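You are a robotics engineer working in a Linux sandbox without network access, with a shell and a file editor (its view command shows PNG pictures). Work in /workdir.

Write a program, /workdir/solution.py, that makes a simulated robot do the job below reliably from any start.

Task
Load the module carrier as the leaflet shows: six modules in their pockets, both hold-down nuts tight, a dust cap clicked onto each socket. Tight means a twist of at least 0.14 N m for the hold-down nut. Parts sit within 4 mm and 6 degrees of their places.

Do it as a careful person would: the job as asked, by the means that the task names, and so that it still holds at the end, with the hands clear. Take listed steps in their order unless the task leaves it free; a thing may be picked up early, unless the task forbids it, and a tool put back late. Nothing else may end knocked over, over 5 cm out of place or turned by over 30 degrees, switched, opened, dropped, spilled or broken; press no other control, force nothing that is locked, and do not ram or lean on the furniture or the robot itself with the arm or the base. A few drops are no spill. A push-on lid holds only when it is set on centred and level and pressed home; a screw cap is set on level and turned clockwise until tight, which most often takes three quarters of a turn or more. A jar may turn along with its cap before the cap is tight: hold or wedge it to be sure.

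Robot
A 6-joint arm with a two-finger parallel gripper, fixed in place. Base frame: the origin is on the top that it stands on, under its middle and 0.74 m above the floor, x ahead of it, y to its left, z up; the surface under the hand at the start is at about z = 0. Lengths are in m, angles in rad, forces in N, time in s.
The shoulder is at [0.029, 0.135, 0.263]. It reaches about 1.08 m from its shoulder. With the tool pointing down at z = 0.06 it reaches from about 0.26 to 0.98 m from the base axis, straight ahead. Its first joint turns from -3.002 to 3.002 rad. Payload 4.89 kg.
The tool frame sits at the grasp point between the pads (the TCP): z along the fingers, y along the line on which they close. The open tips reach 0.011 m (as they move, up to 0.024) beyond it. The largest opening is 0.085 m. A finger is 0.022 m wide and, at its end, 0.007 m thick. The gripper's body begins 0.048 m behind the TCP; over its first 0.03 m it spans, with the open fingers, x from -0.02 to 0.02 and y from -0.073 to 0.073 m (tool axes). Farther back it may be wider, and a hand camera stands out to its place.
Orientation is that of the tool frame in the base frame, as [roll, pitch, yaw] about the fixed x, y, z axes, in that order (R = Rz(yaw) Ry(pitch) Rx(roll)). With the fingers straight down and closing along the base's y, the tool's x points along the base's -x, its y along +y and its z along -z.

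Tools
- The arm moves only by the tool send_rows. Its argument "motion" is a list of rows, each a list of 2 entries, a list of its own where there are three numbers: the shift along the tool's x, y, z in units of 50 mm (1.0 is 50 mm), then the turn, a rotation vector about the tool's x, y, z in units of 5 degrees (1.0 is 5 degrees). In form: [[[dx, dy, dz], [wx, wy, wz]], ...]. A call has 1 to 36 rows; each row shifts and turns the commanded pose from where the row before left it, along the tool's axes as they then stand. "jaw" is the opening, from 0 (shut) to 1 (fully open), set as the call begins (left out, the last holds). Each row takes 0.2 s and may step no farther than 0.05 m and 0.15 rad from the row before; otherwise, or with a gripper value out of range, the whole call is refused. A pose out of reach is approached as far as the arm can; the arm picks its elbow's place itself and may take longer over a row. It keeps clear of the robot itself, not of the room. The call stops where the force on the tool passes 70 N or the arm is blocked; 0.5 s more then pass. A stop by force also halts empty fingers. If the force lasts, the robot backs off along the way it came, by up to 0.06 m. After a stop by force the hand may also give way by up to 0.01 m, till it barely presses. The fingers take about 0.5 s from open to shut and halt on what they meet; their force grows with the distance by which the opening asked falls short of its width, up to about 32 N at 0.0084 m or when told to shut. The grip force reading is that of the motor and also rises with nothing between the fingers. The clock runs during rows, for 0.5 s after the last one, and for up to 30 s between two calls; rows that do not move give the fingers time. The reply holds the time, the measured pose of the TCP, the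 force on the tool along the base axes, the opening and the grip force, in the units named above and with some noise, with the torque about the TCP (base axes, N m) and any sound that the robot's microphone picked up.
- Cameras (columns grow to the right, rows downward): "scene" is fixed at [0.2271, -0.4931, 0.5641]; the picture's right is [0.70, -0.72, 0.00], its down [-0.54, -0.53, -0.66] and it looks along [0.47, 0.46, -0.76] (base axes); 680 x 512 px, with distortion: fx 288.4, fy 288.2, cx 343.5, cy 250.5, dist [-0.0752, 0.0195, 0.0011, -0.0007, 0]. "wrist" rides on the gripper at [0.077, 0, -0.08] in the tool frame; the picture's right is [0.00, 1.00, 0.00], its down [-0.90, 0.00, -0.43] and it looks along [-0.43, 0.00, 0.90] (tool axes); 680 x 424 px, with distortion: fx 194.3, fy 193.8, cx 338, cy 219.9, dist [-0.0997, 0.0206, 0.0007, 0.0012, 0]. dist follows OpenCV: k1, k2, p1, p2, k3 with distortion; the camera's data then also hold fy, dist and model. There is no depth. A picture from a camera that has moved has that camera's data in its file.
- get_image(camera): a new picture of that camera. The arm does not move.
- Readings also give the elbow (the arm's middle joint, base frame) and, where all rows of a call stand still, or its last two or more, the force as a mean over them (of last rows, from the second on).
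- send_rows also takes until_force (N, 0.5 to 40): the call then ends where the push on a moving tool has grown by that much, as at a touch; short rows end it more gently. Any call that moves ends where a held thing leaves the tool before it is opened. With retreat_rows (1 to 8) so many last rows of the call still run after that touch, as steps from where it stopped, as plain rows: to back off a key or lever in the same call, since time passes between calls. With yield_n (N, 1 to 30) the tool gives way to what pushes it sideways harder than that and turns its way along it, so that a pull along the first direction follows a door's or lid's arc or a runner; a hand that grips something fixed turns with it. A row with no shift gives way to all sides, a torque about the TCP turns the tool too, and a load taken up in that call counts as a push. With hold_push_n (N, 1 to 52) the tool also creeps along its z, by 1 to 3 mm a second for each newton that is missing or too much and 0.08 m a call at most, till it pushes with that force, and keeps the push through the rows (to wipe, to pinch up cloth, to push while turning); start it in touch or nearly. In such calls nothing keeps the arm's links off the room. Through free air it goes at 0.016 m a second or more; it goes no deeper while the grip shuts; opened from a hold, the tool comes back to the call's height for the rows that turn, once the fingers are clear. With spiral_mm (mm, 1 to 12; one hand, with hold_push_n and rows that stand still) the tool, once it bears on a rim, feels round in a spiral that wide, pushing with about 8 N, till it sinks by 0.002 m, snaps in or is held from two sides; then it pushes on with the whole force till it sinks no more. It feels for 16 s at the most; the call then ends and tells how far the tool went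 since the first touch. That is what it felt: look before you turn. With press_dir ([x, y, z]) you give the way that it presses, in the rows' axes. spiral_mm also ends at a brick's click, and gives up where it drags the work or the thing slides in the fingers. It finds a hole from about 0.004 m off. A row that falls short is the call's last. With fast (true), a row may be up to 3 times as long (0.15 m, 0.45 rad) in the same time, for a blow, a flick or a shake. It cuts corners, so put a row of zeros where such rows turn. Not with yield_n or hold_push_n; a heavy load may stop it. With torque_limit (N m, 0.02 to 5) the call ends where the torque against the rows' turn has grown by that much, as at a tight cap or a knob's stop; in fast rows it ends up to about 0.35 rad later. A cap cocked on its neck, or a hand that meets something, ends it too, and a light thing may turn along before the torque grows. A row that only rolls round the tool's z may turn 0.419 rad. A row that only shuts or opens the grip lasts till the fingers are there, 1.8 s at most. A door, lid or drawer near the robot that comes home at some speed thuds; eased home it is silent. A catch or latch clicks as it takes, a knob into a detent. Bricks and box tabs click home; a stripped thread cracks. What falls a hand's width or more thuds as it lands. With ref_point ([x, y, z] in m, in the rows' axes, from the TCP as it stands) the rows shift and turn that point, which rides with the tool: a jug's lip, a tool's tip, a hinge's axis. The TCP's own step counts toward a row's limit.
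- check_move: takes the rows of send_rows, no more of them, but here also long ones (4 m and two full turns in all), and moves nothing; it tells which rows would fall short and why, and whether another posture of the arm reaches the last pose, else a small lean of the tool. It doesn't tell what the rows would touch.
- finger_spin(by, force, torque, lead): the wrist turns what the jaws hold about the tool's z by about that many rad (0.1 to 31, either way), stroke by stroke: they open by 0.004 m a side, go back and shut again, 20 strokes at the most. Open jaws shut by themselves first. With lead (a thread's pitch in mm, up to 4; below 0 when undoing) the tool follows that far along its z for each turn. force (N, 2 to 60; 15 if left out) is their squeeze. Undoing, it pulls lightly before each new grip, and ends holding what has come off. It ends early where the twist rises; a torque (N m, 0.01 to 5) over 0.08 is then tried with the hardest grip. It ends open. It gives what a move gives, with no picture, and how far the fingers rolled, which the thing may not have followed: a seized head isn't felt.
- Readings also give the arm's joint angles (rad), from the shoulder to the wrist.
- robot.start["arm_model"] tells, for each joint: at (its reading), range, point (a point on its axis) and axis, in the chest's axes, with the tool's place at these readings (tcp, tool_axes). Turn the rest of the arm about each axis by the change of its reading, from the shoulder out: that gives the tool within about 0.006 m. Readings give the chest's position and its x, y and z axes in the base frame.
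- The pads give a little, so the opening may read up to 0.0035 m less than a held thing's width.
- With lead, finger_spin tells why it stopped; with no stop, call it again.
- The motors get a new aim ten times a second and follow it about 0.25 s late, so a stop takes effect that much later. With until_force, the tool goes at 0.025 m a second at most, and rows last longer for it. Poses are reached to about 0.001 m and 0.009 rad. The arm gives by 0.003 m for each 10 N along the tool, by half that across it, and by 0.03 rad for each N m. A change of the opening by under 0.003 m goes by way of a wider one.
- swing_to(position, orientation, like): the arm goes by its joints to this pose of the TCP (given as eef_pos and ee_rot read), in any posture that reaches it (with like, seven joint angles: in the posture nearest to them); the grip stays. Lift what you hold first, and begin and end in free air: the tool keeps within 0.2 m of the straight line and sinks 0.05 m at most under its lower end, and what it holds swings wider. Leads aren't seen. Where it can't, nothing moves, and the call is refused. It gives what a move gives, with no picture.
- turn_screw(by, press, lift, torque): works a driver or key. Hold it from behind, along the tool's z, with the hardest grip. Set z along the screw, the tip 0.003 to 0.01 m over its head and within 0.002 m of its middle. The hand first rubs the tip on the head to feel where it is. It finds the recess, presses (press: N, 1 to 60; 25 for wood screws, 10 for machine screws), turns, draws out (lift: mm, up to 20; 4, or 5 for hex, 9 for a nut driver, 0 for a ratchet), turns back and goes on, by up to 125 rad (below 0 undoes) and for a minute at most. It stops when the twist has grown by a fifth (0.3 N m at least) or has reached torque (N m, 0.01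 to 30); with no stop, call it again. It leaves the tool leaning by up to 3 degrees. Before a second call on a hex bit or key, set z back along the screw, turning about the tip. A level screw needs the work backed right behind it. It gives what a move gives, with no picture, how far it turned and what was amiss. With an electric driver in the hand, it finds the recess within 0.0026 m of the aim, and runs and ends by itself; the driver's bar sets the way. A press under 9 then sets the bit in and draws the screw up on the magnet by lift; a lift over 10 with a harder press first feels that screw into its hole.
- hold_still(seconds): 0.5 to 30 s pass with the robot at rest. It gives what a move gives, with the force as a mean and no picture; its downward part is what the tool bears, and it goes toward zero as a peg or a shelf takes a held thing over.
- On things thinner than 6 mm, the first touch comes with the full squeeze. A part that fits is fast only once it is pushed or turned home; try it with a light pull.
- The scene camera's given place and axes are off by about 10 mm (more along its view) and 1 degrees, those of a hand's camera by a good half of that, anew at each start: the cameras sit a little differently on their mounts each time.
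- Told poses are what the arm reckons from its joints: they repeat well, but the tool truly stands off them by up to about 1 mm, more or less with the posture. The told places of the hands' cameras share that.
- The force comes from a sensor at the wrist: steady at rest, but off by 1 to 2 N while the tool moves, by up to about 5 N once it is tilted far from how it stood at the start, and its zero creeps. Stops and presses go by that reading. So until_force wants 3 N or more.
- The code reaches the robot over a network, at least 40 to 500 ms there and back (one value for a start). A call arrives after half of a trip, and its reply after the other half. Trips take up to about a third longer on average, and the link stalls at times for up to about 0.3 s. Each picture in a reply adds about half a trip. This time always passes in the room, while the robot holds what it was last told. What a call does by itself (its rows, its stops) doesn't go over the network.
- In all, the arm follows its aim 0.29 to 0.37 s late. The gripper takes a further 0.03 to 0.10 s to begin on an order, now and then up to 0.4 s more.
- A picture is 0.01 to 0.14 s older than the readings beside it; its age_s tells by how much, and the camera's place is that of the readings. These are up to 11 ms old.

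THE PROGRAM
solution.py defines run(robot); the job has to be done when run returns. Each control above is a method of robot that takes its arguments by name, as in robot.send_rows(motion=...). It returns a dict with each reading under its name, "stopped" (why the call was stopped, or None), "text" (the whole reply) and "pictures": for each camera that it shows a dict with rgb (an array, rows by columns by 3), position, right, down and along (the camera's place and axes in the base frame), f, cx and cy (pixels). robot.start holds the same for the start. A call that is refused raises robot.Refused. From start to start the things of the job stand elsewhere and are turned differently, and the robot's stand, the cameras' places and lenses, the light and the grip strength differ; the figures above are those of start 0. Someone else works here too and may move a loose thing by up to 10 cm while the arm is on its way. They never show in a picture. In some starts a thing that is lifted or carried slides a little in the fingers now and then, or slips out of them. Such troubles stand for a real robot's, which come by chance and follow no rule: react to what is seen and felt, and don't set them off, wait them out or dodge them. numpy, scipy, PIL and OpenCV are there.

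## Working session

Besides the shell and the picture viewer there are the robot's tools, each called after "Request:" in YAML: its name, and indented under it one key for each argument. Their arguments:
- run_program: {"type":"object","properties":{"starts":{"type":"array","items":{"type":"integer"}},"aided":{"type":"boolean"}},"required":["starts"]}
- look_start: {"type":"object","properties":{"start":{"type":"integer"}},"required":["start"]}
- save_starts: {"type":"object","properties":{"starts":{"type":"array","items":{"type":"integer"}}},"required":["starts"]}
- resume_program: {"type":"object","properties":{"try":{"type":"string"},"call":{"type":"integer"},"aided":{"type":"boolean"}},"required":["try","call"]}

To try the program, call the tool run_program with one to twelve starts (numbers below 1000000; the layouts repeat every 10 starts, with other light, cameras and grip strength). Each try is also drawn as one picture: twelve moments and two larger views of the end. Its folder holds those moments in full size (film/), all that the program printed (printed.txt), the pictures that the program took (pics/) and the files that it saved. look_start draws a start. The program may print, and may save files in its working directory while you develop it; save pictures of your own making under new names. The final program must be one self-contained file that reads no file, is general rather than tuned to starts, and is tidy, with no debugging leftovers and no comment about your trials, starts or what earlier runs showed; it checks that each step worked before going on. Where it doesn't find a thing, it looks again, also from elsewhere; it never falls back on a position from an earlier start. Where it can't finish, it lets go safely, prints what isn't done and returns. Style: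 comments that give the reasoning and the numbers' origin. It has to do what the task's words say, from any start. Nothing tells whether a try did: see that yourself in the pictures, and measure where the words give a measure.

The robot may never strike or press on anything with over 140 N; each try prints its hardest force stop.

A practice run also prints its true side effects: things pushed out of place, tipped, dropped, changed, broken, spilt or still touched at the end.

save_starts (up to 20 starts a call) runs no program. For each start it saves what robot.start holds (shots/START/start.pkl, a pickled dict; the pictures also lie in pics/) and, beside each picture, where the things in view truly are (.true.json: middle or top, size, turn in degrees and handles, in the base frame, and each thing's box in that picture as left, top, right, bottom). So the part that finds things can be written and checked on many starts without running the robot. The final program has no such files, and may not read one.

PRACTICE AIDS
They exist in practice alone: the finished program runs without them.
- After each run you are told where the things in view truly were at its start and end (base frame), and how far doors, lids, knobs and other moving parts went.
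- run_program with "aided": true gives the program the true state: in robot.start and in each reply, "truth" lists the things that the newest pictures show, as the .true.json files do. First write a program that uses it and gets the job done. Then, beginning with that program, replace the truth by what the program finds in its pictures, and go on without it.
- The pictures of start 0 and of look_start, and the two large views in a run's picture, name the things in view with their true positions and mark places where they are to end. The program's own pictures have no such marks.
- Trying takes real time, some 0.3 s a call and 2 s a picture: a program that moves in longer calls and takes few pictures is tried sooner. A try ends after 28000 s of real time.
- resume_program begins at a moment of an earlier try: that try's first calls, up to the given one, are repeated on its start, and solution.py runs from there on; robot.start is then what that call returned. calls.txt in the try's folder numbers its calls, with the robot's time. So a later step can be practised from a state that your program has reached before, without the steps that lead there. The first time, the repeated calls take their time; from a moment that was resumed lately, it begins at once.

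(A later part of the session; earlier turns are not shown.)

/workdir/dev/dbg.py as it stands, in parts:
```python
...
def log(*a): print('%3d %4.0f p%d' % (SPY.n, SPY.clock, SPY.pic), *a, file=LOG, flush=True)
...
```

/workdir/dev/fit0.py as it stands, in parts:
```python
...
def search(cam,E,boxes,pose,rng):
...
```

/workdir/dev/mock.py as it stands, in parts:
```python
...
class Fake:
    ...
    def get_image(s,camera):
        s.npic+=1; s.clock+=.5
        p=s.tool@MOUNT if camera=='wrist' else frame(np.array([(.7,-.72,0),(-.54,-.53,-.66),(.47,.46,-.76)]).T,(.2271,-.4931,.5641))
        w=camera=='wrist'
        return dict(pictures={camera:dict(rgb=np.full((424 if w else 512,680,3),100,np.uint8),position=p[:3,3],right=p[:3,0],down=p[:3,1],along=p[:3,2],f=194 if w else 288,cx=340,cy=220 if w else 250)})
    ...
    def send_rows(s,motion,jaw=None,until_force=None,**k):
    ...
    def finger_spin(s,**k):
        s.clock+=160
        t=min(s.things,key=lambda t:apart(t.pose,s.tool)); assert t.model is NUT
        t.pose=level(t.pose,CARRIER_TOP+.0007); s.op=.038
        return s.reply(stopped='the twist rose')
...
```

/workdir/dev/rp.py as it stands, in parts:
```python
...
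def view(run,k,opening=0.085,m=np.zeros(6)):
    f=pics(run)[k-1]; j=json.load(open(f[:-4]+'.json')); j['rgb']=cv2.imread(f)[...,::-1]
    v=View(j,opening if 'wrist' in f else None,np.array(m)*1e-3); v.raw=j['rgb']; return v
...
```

Request:
run_program:
  starts: [60,61,62,63,64,65,66,67,68,69]

```text
start 60: the program ran to its end; ended at 906 s after 278 calls; force stops 0; side effects: none; picture: runs/020_start60/film.png
truly, at the start (base frame, m): module carrier middle [0.553, -0.035, 0.02], turned -45.0 degrees; tested control module middle [0.354, -0.177, 0.015], turned 138.0 degrees; tested control module middle [0.248, 0.114, 0.015], turned 141.0 degrees; tested control module middle [0.442, 0.191, 0.015], turned -55.0 degrees; tested control module middle [0.417, 0.359, 0.015], turned 41.0 degrees; tested control module middle [0.726, -0.211, 0.015], turned 138.0 degrees; tested control module middle [0.976, -0.17, 0.015], turned -2.0 degrees; dust cap middle [0.878, -0.235, 0.011], turned -91.0 degrees; dust cap middle [0.777, -0.292, 0.011], turned -152.0 degrees; dust cap middle [0.911, -0.307, 0.011], turned -70.0 degrees; dust cap middle [0.444, -0.241, 0.011], turned 77.0 degrees; dust cap middle [0.865, -0.391, 0.011], turned 5.0 degrees; dust cap middle [0.487, -0.36, 0.011], turned -56.0 degrees; hold-down nut middle [0.593, -0.301, 0.011], turned -146.0 degrees; hold-down nut middle [0.713, -0.349, 0.011], turned 70.0 degrees; leaflet middle [0.728, 0.16, 0.133], turned -45.0 degrees
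truly, at the end (base frame, m): module carrier middle [0.55, -0.035, 0.02], turned -45.0 degrees; tested control module middle [0.579, -0.152, 0.021], turned 136.0 degrees; tested control module middle [0.433, -0.008, 0.021], turned 135.0 degrees; tested control module middle [0.521, 0.083, 0.021], turned -45.0 degrees; tested control module middle [0.505, -0.08, 0.021], turned 135.0 degrees; tested control module middle [0.595, 0.011, 0.021], turned -45.0 degrees; tested control module middle [0.669, -0.061, 0.021], turned -45.0 degrees; dust cap middle [0.688, -0.019, 0.039], turned -45.0 degrees; dust cap middle [0.615, 0.054, 0.039], turned -45.0 degrees; dust cap middle [0.486, -0.123, 0.039], turned 135.0 degrees; dust cap middle [0.54, 0.126, 0.039], turned -45.0 degrees; dust cap middle [0.413, -0.05, 0.039], turned 135.0 degrees; dust cap middle [0.56, -0.194, 0.039], turned -44.0 degrees; hold-down nut middle [0.514, 0.002, 0.034], turned 173.0 degrees; hold-down nut middle [0.587, -0.071, 0.034], turned 178.0 degrees; leaflet middle [0.728, 0.16, 0.133], turned -45.0 degrees
The carrier is loaded.

start 61: the program ran to its end; ended at 850 s after 297 calls; force stops 0; side effects: none; picture: runs/020_start61/film.png
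truly, at the start (base frame, m): module carrier middle [0.537, -0.05, 0.02], turned -45.0 degrees; tested control module middle [0.246, -0.02, 0.015], turned -52.0 degrees; tested control module middle [0.178, 0.233, 0.015], turned -81.0 degrees; tested control module middle [0.303, 0.139, 0.015], turned 96.0 degrees; tested control module middle [0.427, 0.272, 0.015], turned 88.0 degrees; tested control module middle [0.697, -0.255, 0.015], turned -141.0 degrees; tested control module middle [0.877, -0.215, 0.015], turned -166.0 degrees; dust cap middle [0.784, -0.155, 0.011], turned -116.0 degrees; dust cap middle [0.594, -0.314, 0.011], turned 54.0 degrees; dust cap middle [0.759, -0.431, 0.011], turned -117.0 degrees; dust cap middle [0.884, -0.373, 0.011], turned -116.0 degrees; dust cap middle [0.433, -0.246, 0.011], turned -59.0 degrees; dust cap middle [0.702, -0.41, 0.011], turned -143.0 degrees; hold-down nut middle [0.695, -0.512, 0.011], turned 120.0 degrees; hold-down nut middle [0.611, -0.473, 0.011], turned 14.0 degrees; leaflet middle [0.754, 0.134, 0.133], turned -45.0 degrees
truly, at the end (base frame, m): module carrier middle [0.534, -0.048, 0.02], turned -45.0 degrees; tested control module middle [0.489, -0.093, 0.021], turned 135.0 degrees; tested control module middle [0.652, -0.077, 0.021], turned -45.0 degrees; tested control module middle [0.417, -0.021, 0.021], turned 135.0 degrees; tested control module middle [0.505, 0.07, 0.021], turned -45.0 degrees; tested control module middle [0.579, -0.003, 0.021], turned -45.0 degrees; tested control module middle [0.562, -0.167, 0.021], turned 135.0 degrees; dust cap middle [0.525, 0.112, 0.039], turned -46.0 degrees; dust cap middle [0.671, -0.034, 0.039], turned 135.0 degrees; dust cap middle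 [0.469, -0.136, 0.039], turned -45.0 degrees; dust cap middle [0.397, -0.063, 0.039], turned 135.0 degrees; dust cap middle [0.599, 0.04, 0.039], turned -46.0 degrees; dust cap middle [0.542, -0.209, 0.039], turned 135.0 degrees; hold-down nut middle [0.571, -0.085, 0.034], turned 110.0 degrees; hold-down nut middle [0.498, -0.012, 0.034], turned -58.0 degrees; leaflet middle [0.754, 0.134, 0.133], turned -45.0 degrees
module 3: the fingers missed the module
The carrier is loaded.

start 62: the program ran to its end; ended at 1017 s after 370 calls; force stops 0; side effects: none; picture: runs/020_start62/film.png
truly, at the start (base frame, m): module carrier middle [0.513, -0.11, 0.02], turned -48.0 degrees; tested control module middle [0.225, -0.009, 0.015], turned 131.0 degrees; tested control module middle [0.173, 0.175, 0.015], turned -142.0 degrees; tested control module middle [0.375, 0.098, 0.015], turned 47.0 degrees; tested control module middle [0.345, 0.324, 0.015], turned 99.0 degrees; tested control module middle [0.713, -0.255, 0.015], turned -27.0 degrees; tested control module middle [0.921, -0.229, 0.015], turned 116.0 degrees; dust cap middle [0.534, -0.386, 0.011], turned 17.0 degrees; dust cap middle [0.554, -0.54, 0.011], turned -58.0 degrees; dust cap middle [0.685, -0.42, 0.011], turned 77.0 degrees; dust cap middle [0.834, -0.36, 0.011], turned -134.0 degrees; dust cap middle [0.941, -0.41, 0.011], turned -52.0 degrees; dust cap middle [0.647, -0.35, 0.011], turned 90.0 degrees; hold-down nut middle [0.429, -0.377, 0.011], turned -109.0 degrees; hold-down nut middle [0.756, -0.565, 0.011], turned -50.0 degrees; leaflet middle [0.75, 0.07, 0.133], turned -42.0 degrees
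truly, at the end (base frame, m): module carrier middle [0.508, -0.112, 0.02], turned -48.0 degrees; tested control module middle [0.392, -0.078, 0.021], turned 132.0 degrees; tested control module middle [0.461, -0.154, 0.021], turned 132.0 degrees; tested control module middle [0.485, 0.007, 0.021], turned -47.0 degrees; tested control module middle [0.531, -0.23, 0.021], turned 132.0 degrees; tested control module middle [0.555, -0.068, 0.021], turned -47.0 degrees; tested control module middle [0.625, -0.145, 0.021], turned -47.0 degrees; dust cap middle [0.577, -0.026, 0.039], turned 132.0 degrees; dust cap middle [0.44, -0.195, 0.039], turned -48.0 degrees; dust cap middle [0.509, -0.272, 0.039], turned 132.0 degrees; dust cap middle [0.646, -0.103, 0.039], turned 133.0 degrees; dust cap middle [0.369, -0.119, 0.039], turned 132.0 degrees; dust cap middle [0.507, 0.049, 0.039], turned 132.0 degrees; hold-down nut middle [0.474, -0.074, 0.034], turned -58.0 degrees; hold-down nut middle [0.543, -0.15, 0.034], turned -150.0 degrees; leaflet middle [0.75, 0.07, 0.133], turned -42.0 degrees
module 1: the fingers missed the module
module 6: the arm fell short of the part
module 6: a move ended early (stopped in row 5: the held thing left the tool; the commanded pose is now the measured one)
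nut 1: a move ended early (stopped in row 1: the held thing left the tool; the commanded pose is now the measured one)
The carrier is loaded.

start 63: the program ran to its end; ended at 933 s after 321 calls; force stops 0; side effects: none; picture: runs/020_start63/film.png
truly, at the start (base frame, m): module carrier middle [0.349, -0.295, 0.02], turned -88.0 degrees; tested control module middle [0.224, -0.065, 0.015], turned -85.0 degrees; tested control module middle [0.193, 0.083, 0.015], turned -59.0 degrees; tested control module middle [0.382, -0.038, 0.015], turned -92.0 degrees; tested control module middle [0.571, 0.0, 0.015], turned -5.0 degrees; tested control module middle [0.388, -0.542, 0.015], turned 167.0 degrees; tested control module middle [0.524, -0.728, 0.015], turned 59.0 degrees; dust cap middle [0.141, -0.319, 0.011], turned -108.0 degrees; dust cap middle [0.115, -0.684, 0.011], turned -95.0 degrees; dust cap middle [0.15, -0.758, 0.011], turned 114.0 degrees; dust cap middle [0.238, -0.546, 0.011], turned -125.0 degrees; dust cap middle [0.295, -0.73, 0.011], turned -5.0 degrees; dust cap middle [0.167, -0.523, 0.011], turned 172.0 degrees; hold-down nut middle [0.249, -0.625, 0.011], turned -80.0 degrees; hold-down nut middle [0.072, -0.536, 0.011], turned -108.0 degrees
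truly, at the end (base frame, m): module carrier middle [0.347, -0.293, 0.02], turned -88.0 degrees; tested control module middle [0.283, -0.295, 0.021], turned 92.0 degrees; tested control module middle [0.278, -0.193, 0.021], turned 92.0 degrees; tested control module middle [0.406, -0.188, 0.021], turned -88.0 degrees; tested control module middle [0.285, -0.398, 0.021], turned 92.0 degrees; tested control module middle [0.41, -0.291, 0.021], turned -88.0 degrees; tested control module middle [0.414, -0.394, 0.021], turned -88.0 degrees; dust cap middle [0.45, -0.171, 0.039], turned 92.0 degrees; dust cap middle [0.242, -0.416, 0.039], turned 92.0 degrees; dust cap middle [0.235, -0.21, 0.039], turned -88.0 degrees; dust cap middle [0.453, -0.274, 0.039], turned 92.0 degrees; dust cap middle [0.24, -0.313, 0.039], turned 92.0 degrees; dust cap middle [0.457, -0.377, 0.039], turned -88.0 degrees; hold-down nut middle [0.345, -0.241, 0.034], turned 164.0 degrees; hold-down nut middle [0.349, -0.344, 0.034], turned -15.0 degrees; leaflet middle [0.622, -0.302, 0.133], turned -88.0 degrees
The carrier is loaded.

start 64: the program ran to its end; ended at 872 s after 300 calls; force stops 0; side effects: none; picture: runs/020_start64/film.png
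truly, at the start (base frame, m): module carrier middle [0.47, 0.027, 0.02], turned -48.0 degrees; tested control module middle [0.237, 0.133, 0.015], turned -55.0 degrees; tested control module middle [0.086, 0.176, 0.015], turned -48.0 degrees; tested control module middle [0.422, 0.342, 0.015], turned -160.0 degrees; tested control module middle [0.118, 0.329, 0.015], turned 38.0 degrees; tested control module middle [0.705, -0.124, 0.015], turned -78.0 degrees; tested control module middle [0.919, -0.216, 0.015], turned 1.0 degrees; dust cap middle [0.727, -0.374, 0.011], turned 91.0 degrees; dust cap middle [0.689, -0.286, 0.011], turned -14.0 degrees; dust cap middle [0.569, -0.365, 0.011], turned 143.0 degrees; dust cap middle [0.305, -0.24, 0.011], turned -146.0 degrees; dust cap middle [0.378, -0.259, 0.011], turned 47.0 degrees; dust cap middle [0.327, -0.349, 0.011], turned 31.0 degrees; hold-down nut middle [0.411, -0.368, 0.011], turned 39.0 degrees; hold-down nut middle [0.263, -0.122, 0.011], turned 92.0 degrees; leaflet middle [0.698, 0.189, 0.133], turned -46.0 degrees
truly, at the end (base frame, m): module carrier middle [0.467, 0.027, 0.02], turned -48.0 degrees; tested control module middle [0.49, -0.093, 0.021], turned 133.0 degrees; tested control module middle [0.352, 0.06, 0.021], turned 133.0 degrees; tested control module middle [0.421, -0.017, 0.021], turned 133.0 degrees; tested control module middle [0.514, 0.069, 0.021], turned -47.0 degrees; tested control module middle [0.444, 0.146, 0.021], turned -48.0 degrees; tested control module middle [0.584, -0.007, 0.021], turned -48.0 degrees; dust cap middle [0.331, 0.018, 0.039], turned -47.0 degrees; dust cap middle [0.606, 0.034, 0.039], turned -48.0 degrees; dust cap middle [0.468, -0.135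, 0.039], turned -47.0 degrees; dust cap middle [0.536, 0.111, 0.039], turned -48.0 degrees; dust cap middle [0.466, 0.187, 0.039], turned 132.0 degrees; dust cap middle [0.399, -0.058, 0.039], turned -47.0 degrees; hold-down nut middle [0.432, 0.066, 0.034], turned -28.0 degrees; hold-down nut middle [0.502, -0.011, 0.034], turned 75.0 degrees; leaflet middle [0.698, 0.189, 0.133], turned -46.0 degrees
The carrier is loaded.

start 65: the program ran to its end; ended at 874 s after 293 calls; force stops 0; side effects: none; picture: runs/020_start65/film.png
truly, at the start (base frame, m): module carrier middle [0.332, -0.418, 0.02], turned -84.0 degrees; tested control module middle [0.27, -0.17, 0.015], turned 96.0 degrees; tested control module middle [0.263, -0.035, 0.015], turned -104.0 degrees; tested control module middle [0.422, -0.148, 0.015], turned 59.0 degrees; tested control module middle [0.458, 0.024, 0.015], turned 13.0 degrees; tested control module middle [0.427, -0.686, 0.015], turned -96.0 degrees; tested control module middle [0.506, -0.853, 0.015], turned -159.0 degrees; dust cap middle [0.045, -0.451, 0.011], turned 50.0 degrees; dust cap middle [0.58, -0.676, 0.011], turned -13.0 degrees; dust cap middle [0.109, -0.666, 0.011], turned 93.0 degrees; dust cap middle [0.214, -0.643, 0.011], turned 112.0 degrees; dust cap middle [0.031, -0.738, 0.011], turned -55.0 degrees; dust cap middle [0.284, -0.897, 0.011], turned 60.0 degrees; hold-down nut middle [0.308, -0.767, 0.011], turned -164.0 degrees; hold-down nut middle [0.196, -0.888, 0.011], turned -65.0 degrees
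truly, at the end (base frame, m): module carrier middle [0.331, -0.416, 0.02], turned -84.0 degrees; tested control module middle [0.266, -0.422, 0.021], turned 96.0 degrees; tested control module middle [0.277, -0.524, 0.021], turned 96.0 degrees; tested control module middle [0.382, -0.306, 0.021], turned -84.0 degrees; tested control module middle [0.404, -0.513, 0.021], turned -84.0 degrees; tested control module middle [0.394, -0.408, 0.021], turned -84.0 degrees; tested control module middle [0.255, -0.32, 0.021], turned 96.0 degrees; dust cap middle [0.213, -0.341, 0.039], turned 96.0 degrees; dust cap middle [0.224, -0.442, 0.039], turned 96.0 degrees; dust cap middle [0.436, -0.388, 0.039], turned 96.0 degrees; dust cap middle [0.425, -0.286, 0.039], turned -84.0 degrees; dust cap middle [0.446, -0.492, 0.039], turned -84.0 degrees; dust cap middle [0.235, -0.544, 0.039], turned 96.0 degrees; hold-down nut middle [0.326, -0.365, 0.034], turned 95.0 degrees; hold-down nut middle [0.336, -0.467, 0.034], turned 28.0 degrees; leaflet middle [0.634, -0.415, 0.133], turned -90.0 degrees
The carrier is loaded.

start 66: the program ran to its end; ended at 1040 s after 379 calls; force stops 1, the hardest at 70 N; side effects: none; picture: runs/020_start66/film.png
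truly, at the start (base frame, m): module carrier middle [0.675, 0.214, 0.02], turned -137.0 degrees; tested control module middle [0.574, 0.502, 0.015], turned -33.0 degrees; tested control module middle [0.834, 0.677, 0.015], turned -75.0 degrees; tested control module middle [0.889, 0.378, 0.015], turned -160.0 degrees; tested control module middle [0.975, 0.524, 0.015], turned 149.0 degrees; tested control module middle [0.53, 0.014, 0.015], turned -131.0 degrees; tested control module middle [0.442, -0.185, 0.015], turned 44.0 degrees; dust cap middle [0.455, 0.352, 0.011], turned -60.0 degrees; dust cap middle [0.387, 0.183, 0.011], turned 65.0 degrees; dust cap middle [0.334, 0.275, 0.011], turned -74.0 degrees; dust cap middle [0.288, 0.123, 0.011], turned -144.0 degrees; dust cap middle [0.443, 0.082, 0.011], turned 120.0 degrees; dust cap middle [0.325, 0.072, 0.011], turned 82.0 degrees; hold-down nut middle [0.406, 0.035, 0.011], turned 41.0 degrees; hold-down nut middle [0.276, -0.078, 0.011], turned -28.0 degrees; leaflet middle [0.862, 0.042, 0.133], turned -135.0 degrees
truly, at the end (base frame, m): module carrier middle [0.665, 0.211, 0.02], turned -136.0 degrees; tested control module middle [0.785, 0.236, 0.021], turned -137.0 degrees; tested control module middle [0.698, 0.329, 0.021], turned 44.0 degrees; tested control module middle [0.548, 0.186, 0.021], turned 43.0 degrees; tested control module middle [0.622, 0.258, 0.021], turned 44.0 degrees; tested control module middle [0.712, 0.164, 0.021], turned -136.0 degrees; tested control module middle [0.631, 0.084, 0.036], turned -126.0 degrees; dust cap middle [0.827, 0.215, 0.039], turned -137.0 degrees; dust cap middle [0.586, -0.011, 0.011], turned -137.0 degrees; dust cap middle [0.525,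 0.051, 0.011], turned -136.0 degrees; dust cap middle [0.288, 0.123, 0.011], turned -144.0 degrees; dust cap middle [0.754, 0.143, 0.039], turned 44.0 degrees; dust cap middle [0.325, 0.072, 0.011], turned 82.0 degrees; hold-down nut middle [0.702, 0.246, 0.034], turned -66.0 degrees; hold-down nut middle [0.628, 0.175, 0.034], turned -129.0 degrees; leaflet middle [0.862, 0.042, 0.133], turned -135.0 degrees
module 6: a move ended early (stopped in row 12: the held thing left the tool; the commanded pose is now the measured one)
nut 2: the carrier does not show
cap 3: module 3 does not show in its pocket
cap 3: module 3 does not show in its pocket
cap 3: module 3 does not show in its pocket
cap 3: module 3 does not show in its pocket
cap 3: module 3 does not show in its pocket
cap 3: module 3 does not show in its pocket
cap 3: the carrier does not show
cap 3: the fingers met something on their way down
Stopped, as cap 3 was given up. Not done: cap 3, cap 4, cap 5, cap 6.

start 67: the program ran to its end; ended at 954 s after 356 calls; force stops 0; side effects: none; picture: runs/020_start67/film.png
truly, at the start (base frame, m): module carrier middle [0.218, -0.352, 0.02], turned 4.0 degrees; tested control module middle [0.192, -0.077, 0.015], turned 73.0 degrees; tested control module middle [0.262, 0.105, 0.015], turned -17.0 degrees; tested control module middle [0.348, -0.113, 0.015], turned 25.0 degrees; tested control module middle [0.445, 0.126, 0.015], turned -76.0 degrees; tested control module middle [0.389, -0.578, 0.015], turned -81.0 degrees; tested control module middle [0.371, -0.687, 0.015], turned -90.0 degrees; dust cap middle [0.127, -0.557, 0.011], turned -71.0 degrees; dust cap middle [0.41, -0.805, 0.011], turned -31.0 degrees; dust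 cap middle [0.05, -0.645, 0.011], turned 147.0 degrees; dust cap middle [0.249, -0.848, 0.011], turned -33.0 degrees; dust cap middle [0.153, -0.761, 0.011], turned 17.0 degrees; dust cap middle [0.269, -0.734, 0.011], turned -160.0 degrees; hold-down nut middle [0.184, -0.692, 0.011], turned -116.0 degrees; hold-down nut middle [0.209, -0.564, 0.011], turned -81.0 degrees
truly, at the end (base frame, m): module carrier middle [0.218, -0.347, 0.02], turned 3.0 degrees; tested control module middle [0.12, -0.416, 0.021], turned -177.0 degrees; tested control module middle [0.221, -0.41, 0.021], turned -176.0 degrees; tested control module middle [0.111, -0.289, 0.021], turned 4.0 degrees; tested control module middle [0.324, -0.404, 0.021], turned -177.0 degrees; tested control module middle [0.214, -0.283, 0.021], turned 4.0 degrees; tested control module middle [0.317, -0.277, 0.021], turned 4.0 degrees; dust cap middle [0.092, -0.246, 0.039], turned -176.0 degrees; dust cap middle [0.343, -0.447, 0.039], turned 3.0 degrees; dust cap middle [0.196, -0.24, 0.039], turned 3.0 degrees; dust cap middle [0.138, -0.459, 0.039], turned -177.0 degrees; dust cap middle [0.239, -0.453, 0.039], turned 3.0 degrees; dust cap middle [0.298, -0.235, 0.039], turned -176.0 degrees; hold-down nut middle [0.269, -0.344, 0.034], turned 10.0 degrees; hold-down nut middle [0.166, -0.35, 0.034], turned -84.0 degrees; leaflet middle [0.58, -0.311, 0.133], turned -89.0 degrees
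The carrier is loaded.

start 68: the program ran to its end; ended at 1003 s after 343 calls; force stops 0; side effects: none; picture: runs/020_start68/film.png
truly, at the start (base frame, m): module carrier middle [0.402, -0.225, 0.02], turned 46.0 degrees; tested control module middle [0.247, -0.04, 0.015], turned -178.0 degrees; tested control module middle [0.409, 0.319, 0.015], turned -138.0 degrees; tested control module middle [0.35, 0.187, 0.015], turned 96.0 degrees; tested control module middle [0.509, 0.039, 0.015], turned 144.0 degrees; tested control module middle [0.827, -0.202, 0.015], turned -62.0 degrees; tested control module middle [0.97, -0.309, 0.015], turned 42.0 degrees; dust cap middle [0.69, -0.432, 0.011], turned -5.0 degrees; dust cap middle [0.757, -0.293, 0.011], turned 42.0 degrees; dust cap middle [0.654, -0.288, 0.011], turned -18.0 degrees; dust cap middle [0.562, -0.359, 0.011], turned -160.0 degrees; dust cap middle [0.635, -0.105, 0.011], turned 67.0 degrees; dust cap middle [0.631, -0.395, 0.011], turned -108.0 degrees; hold-down nut middle [0.864, -0.398, 0.011], turned 53.0 degrees; hold-down nut middle [0.792, -0.592, 0.011], turned 32.0 degrees
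truly, at the end (base frame, m): module carrier middle [0.396, -0.223, 0.02], turned 46.0 degrees; tested control module middle [0.369, -0.34, 0.021], turned -134.0 degrees; tested control module middle [0.442, -0.267, 0.021], turned -134.0 degrees; tested control module middle [0.422, -0.104, 0.021], turned 45.0 degrees; tested control module middle [0.279, -0.254, 0.021], turned 46.0 degrees; tested control module middle [0.35, -0.179, 0.021], turned 46.0 degrees; tested control module middle [0.514, -0.193, 0.021], turned -134.0 degrees; dust cap middle [0.485, -0.286, 0.039], turned -134.0 degrees; dust cap middle [0.412, -0.36, 0.039], turned -134.0 degrees; dust cap middle [0.307, -0.159, 0.039], turned -134.0 degrees; dust cap middle [0.236, -0.234, 0.039], turned 46.0 degrees; dust cap middle [0.379, -0.085, 0.039], turned -135.0 degrees; dust cap middle [0.557, -0.212, 0.039], turned 45.0 degrees; hold-down nut middle [0.361, -0.26, 0.034], turned 123.0 degrees; hold-down nut middle [0.432, -0.186, 0.034], turned -102.0 degrees
module 1: a move ended early (stopped in row 7: the held thing left the tool; the commanded pose is now the measured one)
module 1: a move ended early (stopped in row 7: the held thing left the tool; the commanded pose is now the measured one)
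module 1: the fingers missed the module
cap 6: a move ended early (stopped in row 7: the held thing left the tool; the commanded pose is now the measured one)
The carrier is loaded.

start 69: the program ran to its end; ended at 1003 s after 323 calls; force stops 0; side effects: none; picture: runs/020_start69/film.png
truly, at the start (base frame, m): module carrier middle [0.307, -0.341, 0.02], turned -87.0 degrees; tested control module middle [0.208, -0.08, 0.015], turned -114.0 degrees; tested control module middle [0.197, 0.068, 0.015], turned 65.0 degrees; tested control module middle [0.389, -0.109, 0.015], turned -94.0 degrees; tested control module middle [0.459, 0.054, 0.015], turned 124.0 degrees; tested control module middle [0.291, -0.693, 0.015], turned -2.0 degrees; tested control module middle [0.534, -0.664, 0.015], turned 149.0 degrees; dust cap middle [0.407, -0.56, 0.011], turned 93.0 degrees; dust cap middle [0.028, -0.656, 0.011], turned 97.0 degrees; dust cap middle [0.307, -0.892, 0.011], turned -57.0 degrees; dust cap middle [0.058, -0.782, 0.011], turned 82.0 degrees; dust cap middle [0.148, -0.686, 0.011], turned -95.0 degrees; dust cap middle [0.185, -0.802, 0.011], turned -93.0 degrees; hold-down nut middle [0.097, -0.455, 0.011], turned 141.0 degrees; hold-down nut middle [0.197, -0.572, 0.011], turned 114.0 degrees; leaflet middle [0.569, -0.287, 0.133], turned -89.0 degrees
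truly, at the end (base frame, m): module carrier middle [0.306, -0.339, 0.02], turned -87.0 degrees; tested control module middle [0.244, -0.341, 0.021], turned 93.0 degrees; tested control module middle [0.238, -0.238, 0.021], turned 93.0 degrees; tested control module middle [0.366, -0.233, 0.021], turned -87.0 degrees; tested control module middle [0.248, -0.445, 0.021], turned 93.0 degrees; tested control module middle [0.37, -0.336, 0.021], turned -87.0 degrees; tested control module middle [0.375, -0.439, 0.021], turned -88.0 degrees; dust cap middle [0.409, -0.215, 0.039], turned -88.0 degrees; dust cap middle [0.205, -0.463, 0.039], turned 92.0 degrees; dust cap middle [0.195, -0.257, 0.039], turned -87.0 degrees; dust cap middle [0.2, -0.359, 0.039], turned 93.0 degrees; dust cap middle [0.413, -0.318, 0.039], turned 92.0 degrees; dust cap middle [0.419, -0.421, 0.039], turned -88.0 degrees; hold-down nut middle [0.304, -0.288, 0.034], turned 55.0 degrees; hold-down nut middle [0.308, -0.39, 0.034], turned -150.0 degrees; leaflet middle [0.569, -0.287, 0.133], turned -89.0 degrees
The carrier is loaded.
```

```bash
cd /workdir/runs/020_start66; grep -n 'nut 1 fastened' log.txt | head -1; awk '/nut 1 fastened/{f=1} f' log.txt | cut -c1-330 | head -42
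```

```text
141:177  519 p55 step ======== nut 1 fastened False [3.0s]
177  519 p55 step ======== nut 1 fastened False [3.0s]
178  519 p55 plan put nut (0.2759 -0.0789 0.0000 y0.0 t0.0) w27 lean15 h-30   
180  526 p56 notice ccccccn [1.6s]
181  526 p56 plan put nut (0.2758 -0.0785 0.0000 y0.0 t0.0) w27 lean15 h-30   
186  535 p57 take held-nominal [ 0.7 -0.1  0.3 -0.1 -0.4  0. ] 0.87 op 0.0269 
188  540 p58 check_hold ['0.87', '0.98'] held-nominal [ 0.7 -0.1  0.3 -0.1 -0.4  0. ]  
188  540 p58 track_carrier (0.6734 0.2145 0.0001 y-136.5 t0.1) 0.99 
190  542 p59 check_hold ['0.99', '0.96'] held-nominal [ 0.7 -0.1  0.3 -0.1 -0.4  0. ]  
190  542 p59 track_carrier (0.6733 0.2143 0.0004 y-136.5 t0.1) 1.00 
192  546 p59    stop stopped in row 5: the force on the tool changed by as much a  [1.0, 1.0, 2.0]
192  546 p59 lower short 0.3 xy [-0.1  0.8  0.3  0.1  0.1  0.1] 
195  549 p60 track_carrier (0.6733 0.2142 0.0002 y-136.6 t0.1) 1.00 
195  549 p60 seated nut 2 True [-0.1  0.1  2.1 -0.  -0.   0. ] 0.95  
197  556 p61 track_carrier (0.6730 0.2142 0.0000 y-136.5 t0.0) 0.95 
200  626 p61     finger_spin eef_pos: [0.639, 0.1823, 0.0556] | ft_force: [0.5, 0.6, 0.1] | mean force: [0.38, 0.51, 0.31] | wrist_torque: [-0.09, 0.07, -0.03] | opening: 0.0408 | finger_force: 0.0 | fingers rolled: 19.024 | strokes: 7
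201  690 p61     finger_spin eef_pos: [0.6384, 0.1823, 0.0521] | ft_force: [-0.3, 0.8, 0.5] | mean force: [-0.39, 1.11, 0.38] | wrist_torque: [-0.1, -0.07, -0.02] | opening: 0.0403 | finger_force: 0.1 | fingers rolled: 15.708 | strokes: 6
202  720 p61     finger_spin eef_pos: [0.6404, 0.1838, 0.0544] | ft_force: [-6.1, -0.4, 2.4] | mean force: [-0.55, 1.56, 2.33] | wrist_torque: [-0.01, -0.15, -0.02] | opening: 0.0248 | finger_force: 36.9 | stops so far: 1, the hardest at 70 N | stopped: the force on the tool passed its limit at 70 N (the readings are from after 
204  722 p62 !! track_carrier the carrier does not show
206  725 p62    stop None thud [0.5, 1.4, 0.0]
206  725 p62 recover  
207  725 p63 track_carrier (0.6656 0.2102 0.0004 y-136.3 t0.0) 0.85 
207  725 p63 seated nut 2 True [ 0.1 -0.  -7.5  0.   0.  -0. ] 0.97  
209  727 p64 track_carrier (0.6652 0.2104 0.0000 y-136.2 t0.0) 0.89 
212  745 p64     finger_spin eef_pos: [0.6282, 0.1748, 0.0542] | ft_force: [-0.5, 0.7, 0.0] | mean force: [-0.67, 0.91, 0.17] | wrist_torque: [-0.07, -0.12, -0.01] | opening: 0.04 | finger_force: 0.1 | stops so far: 1, the hardest at 70 N | fingers rolled: 0.192 | strokes: 2 | stopped: the twist at the wrist rose to the torque a
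214  747 p65 track_carrier (0.6653 0.2106 0.0001 y-136.3 t0.0) 0.87 
214  747 p65 seated nut 2 True [ 0.   0.  -0.2 -0.   0.  -0. ] 0.96  
214  747 p65 tighten  
214  747 p65 step ======== nut 2 fastened False 
214  747 p65 plan put cap (0.4505 0.3486 0.0000 y123.7 t0.0) w52 lean0 h-90   
216  750 p66 notice cccccc [1.7s]
216  750 p66 plan put cap (0.4544 0.3515 0.0000 y120.2 t0.0) w52 lean0 h-90   
221  760 p67 take held-nominal [-0.1 -1.4  0.3 -0.1 -0.   0. ] 0.98 op 0.0515 
223  764 p68 check_hold ['0.98', '1.00'] held-nominal [-0.1 -1.4  0.3 -0.1 -0.   0. ]  
223  764 p68 track_carrier (0.6652 0.2104 0.0005 y-136.2 t0.0) 0.84 
223  764 p68 seated module 1 True [-1.3  1.2 -0.6 -0.1 -0.  -0.5] 0.84  
225  766 p69 check_hold ['0.84', '0.98'] held-nominal [-0.1 -1.4  0.3 -0.1 -0.   0. ]  
225  766 p69 track_carrier (0.6650 0.2106 0.0006 y-136.3 t0.1) 0.94 
225  766 p69 seated module 1 True [-0.   0.2 -0.2 -0.  -0.   0.1] 0.97  
227  769 p69    stop stopped in row 4: the force on the tool changed by as much a snap [0.0, 1.9, 1.1]
227  769 p69 lower short 0.5 xy [ 0.   0.   0.5 -0.2 -0.1  0.1] 
228  770 p69    stop stopped in row 3: the force on the tool changed by as much a  [-0.3, 1.9, 1.1]
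231  774 p70 track_carrier (0.6653 0.2102 0.0004 y-136.2 t0.1) 0.83 
```

```bash
cd /workdir/runs; grep 'finger_spin' 020_start66/log.txt | sed -n 6p | cut -c300-1200; echo; grep -h finger_spin 020_start66/log.txt | head -3 | cut -c1-170; echo; grep -h 'finger_spin' 012_start46/log.txt 019_start56/log.txt | cut -c1-150; grep -B2 -A2 'send_rows' 012_start46/log.txt | cut -c1-400 | head -8; cd ../dev; python3 - <<'E'
from rp import *
ims=[view((20,66),k).raw for k in (61,62,63,65)]
cv2.imwrite('/tmp/v.png',np.vstack([np.hstack(ims[:2]),np.hstack(ims[2:])])[...,::-1])
E
```

```text
N (the readings are from after the stop); the commanded pose is now the measured one | fingers rolled: 3.159 | strokes: 3

173  427 p54     finger_spin eef_pos: [0.7121, 0.2499, 0.057] | ft_force: [-0.1, 1.1, 0.2] | mean force: [-0.22, 1.09, 0.23] | wrist_torque: [-0.14, -0.04, 0.01] | openin
174  491 p54     finger_spin eef_pos: [0.7109, 0.2492, 0.0549] | ft_force: [-0.1, 1.1, 0.1] | mean force: [0.0, 1.06, 0.17] | wrist_torque: [-0.14, -0.04, -0.01] | openin
175  517 p54     finger_spin eef_pos: [0.7111, 0.2502, 0.0545] | ft_force: [0.2, 1.1, 0.1] | mean force: [-0.15, 0.79, 0.1] | wrist_torque: [-0.15, 0.02, -0.01] | opening

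165  426 p53     finger_spin eef_pos: [0.7124, 0.2495, 0.0573] | ft_force: [-1.0, 0.1, 0.2] | mean force: [-1.25, 0.29, 0.25] | wrist_torque: [0.0, -0
166  487 p53     finger_spin eef_pos: [0.712, 0.2499, 0.0554] | ft_force: [-0.8, -0.1, 0.6] | mean force: [-0.92, -0.03, 0.63] | wrist_torque: [0.02, 
167  520 p53     finger_spin eef_pos: [0.7116, 0.2501, 0.0549] | ft_force: [-1.3, 0.2, 0.0] | mean force: [-1.44, 0.17, 0.14] | wrist_torque: [-0.02, 
190  628 p60     finger_spin eef_pos: [0.6374, 0.1793, 0.0585] | ft_force: [-1.7, -0.1, 0.7] | mean force: [-1.34, 0.0, 0.57] | wrist_torque: [0.03, -
191  690 p60     finger_spin eef_pos: [0.6416, 0.1834, 0.0526] | ft_force: [-1.3, 0.0, 0.0] | mean force: [-1.53, 0.1, 0.11] | wrist_torque: [0.01, -0
192  723 p60     finger_spin eef_pos: [0.6421, 0.1838, 0.0525] | ft_force: [-1.4, 0.2, 0.3] | mean force: [-1.29, 0.1, 0.45] | wrist_torque: [-0.01, -
272  761 p77     finger_spin eef_pos: [0.7119, 0.2503, 0.0568] | ft_force: [-0.3, -0.7, -0.5] | mean force: [-0.4, -0.76, -0.52] | wrist_torque: [0.11
273  825 p77     finger_spin eef_pos: [0.7114, 0.2498, 0.0543] | ft_force: [0.2, -0.5, -0.1] | mean force: [0.05, -0.41, -0.16] | wrist_torque: [0.06,
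274  850 p77     finger_spin eef_pos: [0.7115, 0.2503, 0.0537] | ft_force: [0.3, -0.8, -0.1] | mean force: [0.4, -0.92, -0.01] | wrist_torque: [0.11, 
299  968 p84     finger_spin eef_pos: [0.6357, 0.179, 0.059] | ft_force: [0.1, -0.1, -0.3] | mean force: [0.22, -0.32, -0.34] | wrist_torque: [0.04, 0
300 1029 p84     finger_spin eef_pos: [0.6353, 0.1795, 0.0563] | ft_force: [0.7, -0.1, -1.2] | mean force: [0.92, -0.17, -1.0] | wrist_torque: [0.01, 
301 1055 p84     finger_spin eef_pos: [0.6355, 0.1796, 0.0558] | ft_force: [0.1, -0.7, -0.8] | mean force: [0.3, -0.76, -0.97] | wrist_torque: [0.1, 0
258  829 p80    stop stopped in row 4: the force on the tool changed by as much a  [-0.9, -0.8, 0.0]
258  829 p80 lower short 5.9 xy [-0.6 -0.1  5.9 -0.1  0.2  0. ] 
259  831 p80     send_rows eef_pos: [0.5209, 0.2162, 0.0498] | ft_force: [-0.5, 0.0, 1.9] | mean force: [2.64, 1.22, 5.72] | wrist_torque: [0.03, -0.09, -0.02] | opening: 0.0516 | finger_force: 29.2 | the tool went since the first touch: [0.0005, -0.0006, -0.0048] | heard: snap | stopped in row 3: it sank and bears again, or is held from two sides; the commanded pose is now the measured one
260  833 p80    stop stopped in row 2: the force on the tool changed by as much a  [-0.8, -0.3, 1.8]
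263  836 p81 track_carrier (0.6858 0.2233 0.0007 y-134.8 t0.2) 0.94 
--
293  888 p90    stop stopped in row 4: the force on the tool changed by as much a  [-2.0, 0.0, 0.0]
293  888 p90 lower short 5.7 xy [-0.2 -0.1  5.7 -0.1 -0.1  0.1] 
```

View /tmp/v.png

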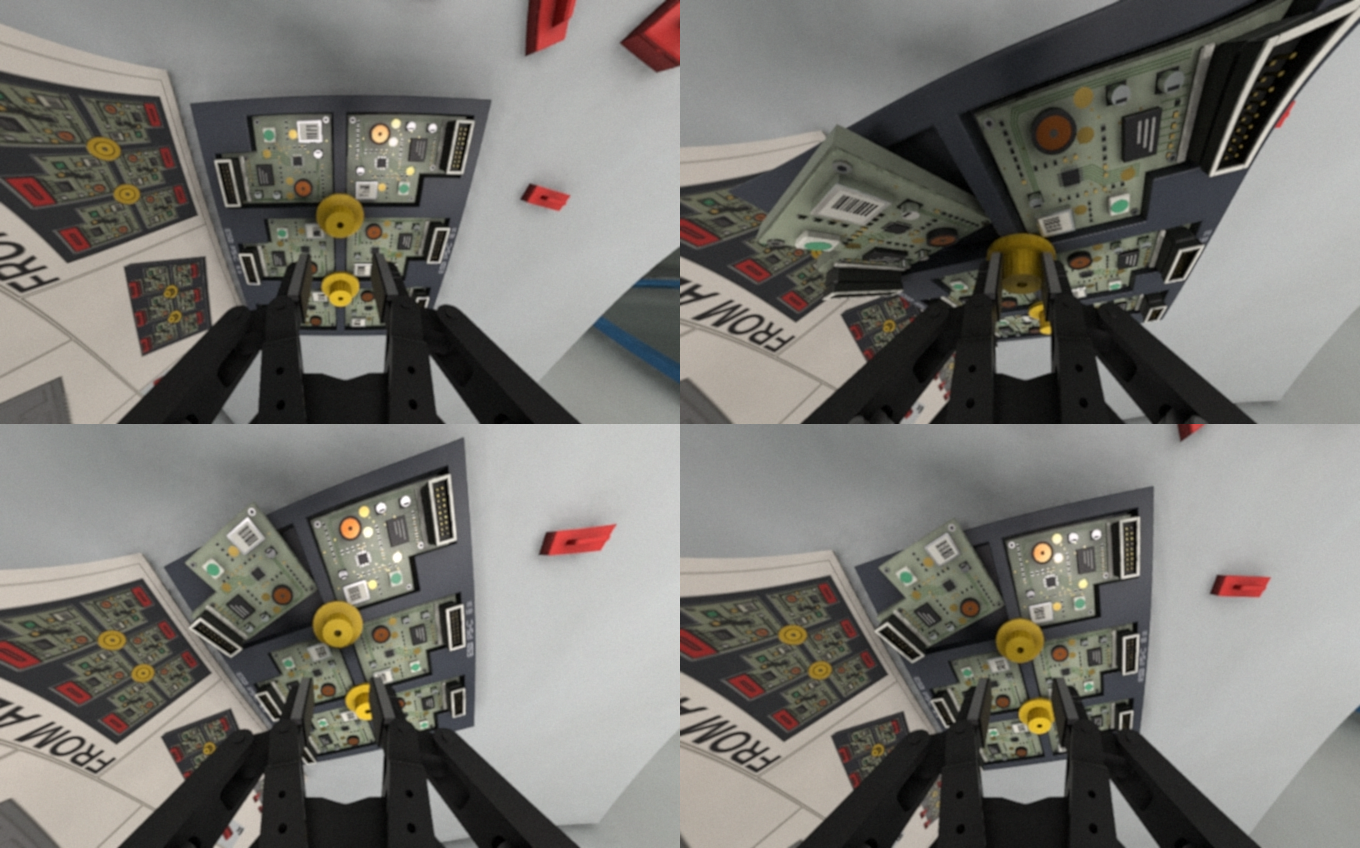

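```bash
cd /workdir/runs; python3 - <<'E'
import glob,re,numpy as np
for f in sorted(glob.glob('0[12][029]_start*/log.txt')):
    if f[:3] not in('012','019','020'): continue
    out=[];cur=[];car=None
    for l in open(f):
        m=re.search(r'track_carrier \((\S+) (\S+) \S+ y(\S+)',l)
        if m: car=np.array([float(x) for x in m.groups()])
        if 'finger_spin' in l:
            p=np.array(eval(re.search(r'eef_pos: (\[.*?\])',l).group(1))); r=float(re.search(r'rolled: (\S+)',l).group(1))
            a=np.radians(car[2]); d=min(np.linalg.norm(p[:2]-car[:2]-s*.0515*np.array([np.cos(a),np.sin(a)])) for s in(1,-1))
            cur.append('%.0f/%.1f/%.0f'%(d*1e3,p[2]*1e3,r))
        elif cur and 'tighten' in l: out.append(' '.join(cur)); cur=[]
    print(f[9:11],' | '.join(out))
E
```

```text
40 1/57.5/19 1/54.1/16 2/53.6/2 | 1/57.0/19 1/54.5/16 1/54.1/2
41 0/55.5/19 1/53.6/16 1/52.9/2 | 0/56.7/19 1/53.3/16 1/52.5/2
42 3/57.5/19 4/53.8/16 5/52.9/2 | 3/57.0/19 4/54.3/16 3/54.0/3
43 1/56.8/19 1/53.5/16 1/53.5/2 | 1/56.6/19 1/53.2/16 2/52.6/2
44 0/55.8/19 1/52.5/16 1/51.6/3 | 0/56.9/19 1/54.1/16 2/53.6/3
45 0/55.4/19 2/53.1/16 2/52.4/2 | 1/56.5/19 0/53.8/16 1/53.4/2
46 1/57.3/19 1/55.4/16 2/54.9/3 | 0/58.5/19 6/52.6/16 6/52.5/3
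47 
48 
49 1/56.6/19 2/54.2/16 2/53.9/2 | 0/55.4/19 1/52.2/16 0/51.8/2
50 1/56.1/19 2/53.8/16 2/53.3/2 | 0/56.0/19 1/53.2/16 1/52.5/2
51 1/57.1/19 0/54.2/16 1/53.9/2 | 1/55.3/19 1/52.2/16 1/51.8/2
52 1/56.5/19 2/53.8/16 3/53.1/2 | 1/56.3/19 1/53.6/16 1/53.2/3
53 1/57.0/19 2/54.3/16 2/53.9/2 | 0/55.6/19 1/52.4/16 1/52.2/2
54 1/56.9/19 2/53.5/16 2/52.6/3 | 1/57.5/19 2/54.7/16 2/54.2/2
55 1/56.2/19 1/53.4/16 1/52.9/2 | 1/55.9/19 2/53.2/16 2/52.7/2
56 1/56.8/19 1/54.3/16 1/53.7/2 | 1/59.0/19 2/56.3/16 1/55.8/2
57 1/55.8/19 2/51.8/18 | 1/57.0/19 2/53.9/16 3/54.1/4
58 1/56.1/19 4/53.8/16 2/52.3/2 | 4/56.2/19 3/52.4/16 4/51.4/2
59 1/56.6/19 1/55.2/16 2/54.5/2 | 1/56.4/19 1/53.7/16 1/53.2/2
60 1/55.9/19 1/52.3/16 1/51.9/2 | 1/57.4/19 1/55.8/16 1/55.6/2
61 1/56.4/19 2/53.1/16 2/52.9/2 | 1/56.6/19 1/53.8/16 1/53.3/2
62 2/54.2/19 4/52.1/16 5/51.1/2 | 1/57.2/19 2/54.7/16 3/54.1/2
63 1/55.6/19 1/51.7/16 1/51.4/3 | 1/55.4/19 1/54.1/16 1/53.7/3
64 1/57.3/19 2/54.5/16 2/53.3/3 | 1/57.1/19 2/54.1/16 1/53.5/3
65 1/56.2/19 1/53.2/16 1/52.5/3 | 0/57.5/19 0/54.9/16 0/54.4/2
66 1/57.0/19 0/54.9/16 1/54.5/2 | 5/55.6/19 4/52.1/16 7/54.4/3 0/54.2/0
67 1/54.5/19 3/51.9/16 3/51.5/2 | 1/55.8/19 1/52.9/16 2/51.7/3
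68 3/55.9/19 4/52.3/16 3/51.1/2 | 2/56.9/19 4/54.2/16 4/53.0/2
69 1/57.1/19 1/53.7/16 1/54.6/2 | 1/56.8/19 2/53.8/16 2/53.6/2
```

```bash
cd /workdir; sed -n '198,204p' runs/020_start66/calls.txt; cat > solution.py <<'E'
def show(r, tag):
    print(tag, r['text'].replace('\n', ' | ')[:0], r.get('eef_pos'), r.get('ee_rot'), r.get('ft_force'), r.get('opening'), r.get('stopped'), r.get('heard'))
    print('   ', [(a['name'][:8], a['centre'], a['tilt']) for a in r.get('truth', []) if 'carrier' in a['name'] or ('module' in a['name'] and (a['centre'][2] > .023 or a['tilt'] > 1))])
def run(robot):
    show(robot.start, 'start')
    r = robot.finger_spin(by=20, force=15, torque=0.2, lead=1.0); show(r, 'spin')
    show(robot.get_image(camera='wrist'), 'pic')
    r = robot.send_rows(motion=[[[0,0,0],[0,0,0]]], jaw=0.5); show(r, 'open')
    r = robot.send_rows(motion=[[[0,0,-.3],[0,0,0]]]*5+[[[0,0,0],[0,0,0]]]*2); show(r, 'up')
    show(robot.get_image(camera='wrist'), 'pic')
E
```

```text
198 557.3 s send_rows
199 560.3 s send_rows
200 626.2 s finger_spin
201 689.6 s finger_spin
202 719.6 s finger_spin
203 721.8 s send_rows
204 721.8 s get_image
```

Request:
resume_program:
  try: "020_start66"
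  call: 201
  aided: true

```text
start 66: the program ran to its end; ended at 724 s after 5 calls; force stops 1, the hardest at 70 N; side effects: none; picture: runs/021_start66/film.png
truly, at the start (base frame, m): module carrier middle [0.675, 0.214, 0.02], turned -137.0 degrees; tested control module middle [0.574, 0.502, 0.015], turned -33.0 degrees; tested control module middle [0.834, 0.677, 0.015], turned -75.0 degrees; tested control module middle [0.889, 0.378, 0.015], turned -160.0 degrees; tested control module middle [0.975, 0.524, 0.015], turned 149.0 degrees; tested control module middle [0.53, 0.014, 0.015], turned -131.0 degrees; tested control module middle [0.442, -0.185, 0.015], turned 44.0 degrees; dust cap middle [0.455, 0.352, 0.011], turned -60.0 degrees; dust cap middle [0.387, 0.183, 0.011], turned 65.0 degrees; dust cap middle [0.334, 0.275, 0.011], turned -74.0 degrees; dust cap middle [0.288, 0.123, 0.011], turned -144.0 degrees; dust cap middle [0.443, 0.082, 0.011], turned 120.0 degrees; dust cap middle [0.325, 0.072, 0.011], turned 82.0 degrees; hold-down nut middle [0.406, 0.035, 0.011], turned 41.0 degrees; hold-down nut middle [0.276, -0.078, 0.011], turned -28.0 degrees; leaflet middle [0.862, 0.042, 0.133], turned -135.0 degrees
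truly, at the end (base frame, m): module carrier middle [0.682, 0.22, 0.02], turned -137.0 degrees; tested control module middle [0.802, 0.243, 0.021], turned -138.0 degrees; tested control module middle [0.716, 0.338, 0.021], turned 43.0 degrees; tested control module middle [0.563, 0.2, 0.021], turned 42.0 degrees; tested control module middle [0.639, 0.269, 0.021], turned 42.0 degrees; tested control module middle [0.728, 0.173, 0.021], turned -137.0 degrees; tested control module middle [0.65, 0.098, 0.041], turned -125.0 degrees; dust cap middle [0.455, 0.352, 0.011], turned -60.0 degrees; dust cap middle [0.387, 0.183, 0.011], turned 65.0 degrees; dust cap middle [0.334, 0.275, 0.011], turned -74.0 degrees; dust cap middle [0.288, 0.123, 0.011], turned -144.0 degrees; dust cap middle [0.443, 0.082, 0.011], turned 120.0 degrees; dust cap middle [0.325, 0.072, 0.011], turned 82.0 degrees; hold-down nut middle [0.72, 0.255, 0.034], turned -67.0 degrees; hold-down nut middle [0.644, 0.185, 0.034], turned -133.0 degrees; leaflet middle [0.862, 0.042, 0.133], turned -135.0 degrees
start  [0.6387, 0.1825, 0.0523] [3.14, -0.001, 0.611] [-0.3, 0.8, 0.5] 0.0403 None None
    [('module c', [0.676, 0.217, 0.02], 0), ('tested c', [0.64, 0.09, 0.037], 17)]
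spin  [0.6405, 0.1835, 0.0542] [3.14, 0.031, -2.709] [-6.1, -0.4, 2.4] 0.0248 the force on the tool passed its limit at 70 N (the readings are from after the stop); the commanded pose is now the measured one None
    [('module c', [0.682, 0.22, 0.02], 0), ('tested c', [0.65, 0.098, 0.041], 27)]
pic  None None None None None None
    [('module c', [0.682, 0.22, 0.02], 0), ('tested c', [0.65, 0.098, 0.041], 27)]
open  [0.6405, 0.1835, 0.0542] [3.14, 0.028, -2.709] [0.1, 1.4, 0.0] 0.0432 None None
    [('module c', [0.682, 0.22, 0.02], 0), ('tested c', [0.65, 0.098, 0.041], 27)]
up  [0.6405, 0.1829, 0.1296] [3.14, 0.029, -2.709] [0.1, 1.1, 0.3] 0.0432 None None
    [('module c', [0.682, 0.22, 0.02], 0), ('tested c', [0.65, 0.098, 0.041], 27)]
pic  None None None None None None
    [('module c', [0.682, 0.22, 0.02], 0), ('tested c', [0.65, 0.098, 0.041], 27)]
```

```bash
cd /workdir; cat > solution.py <<'E'
def show(r, tag):
    print(tag, r.get('clock'), r.get('eef_pos'), r.get('ee_rot'), r.get('ft_force'), r.get('fingers rolled'), r.get('stopped'), r.get('heard'),
      [(a['centre'], a['yaw'], a['tilt']) for a in r.get('truth', []) if 'carrier' in a['name'] or ('module' in a['name'] and (a['centre'][2] > .022 or a['tilt'] > 0))])
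def run(robot):
    show(robot.start, 'start')
    for by in (3, 3, 3, 3, 3, 3):
        r = robot.finger_spin(by=by, force=15, torque=0.2, lead=1.0)
        r.update(robot.get_image(camera='wrist')); show(r, 'spin')
E
```

```text
(no output)
```

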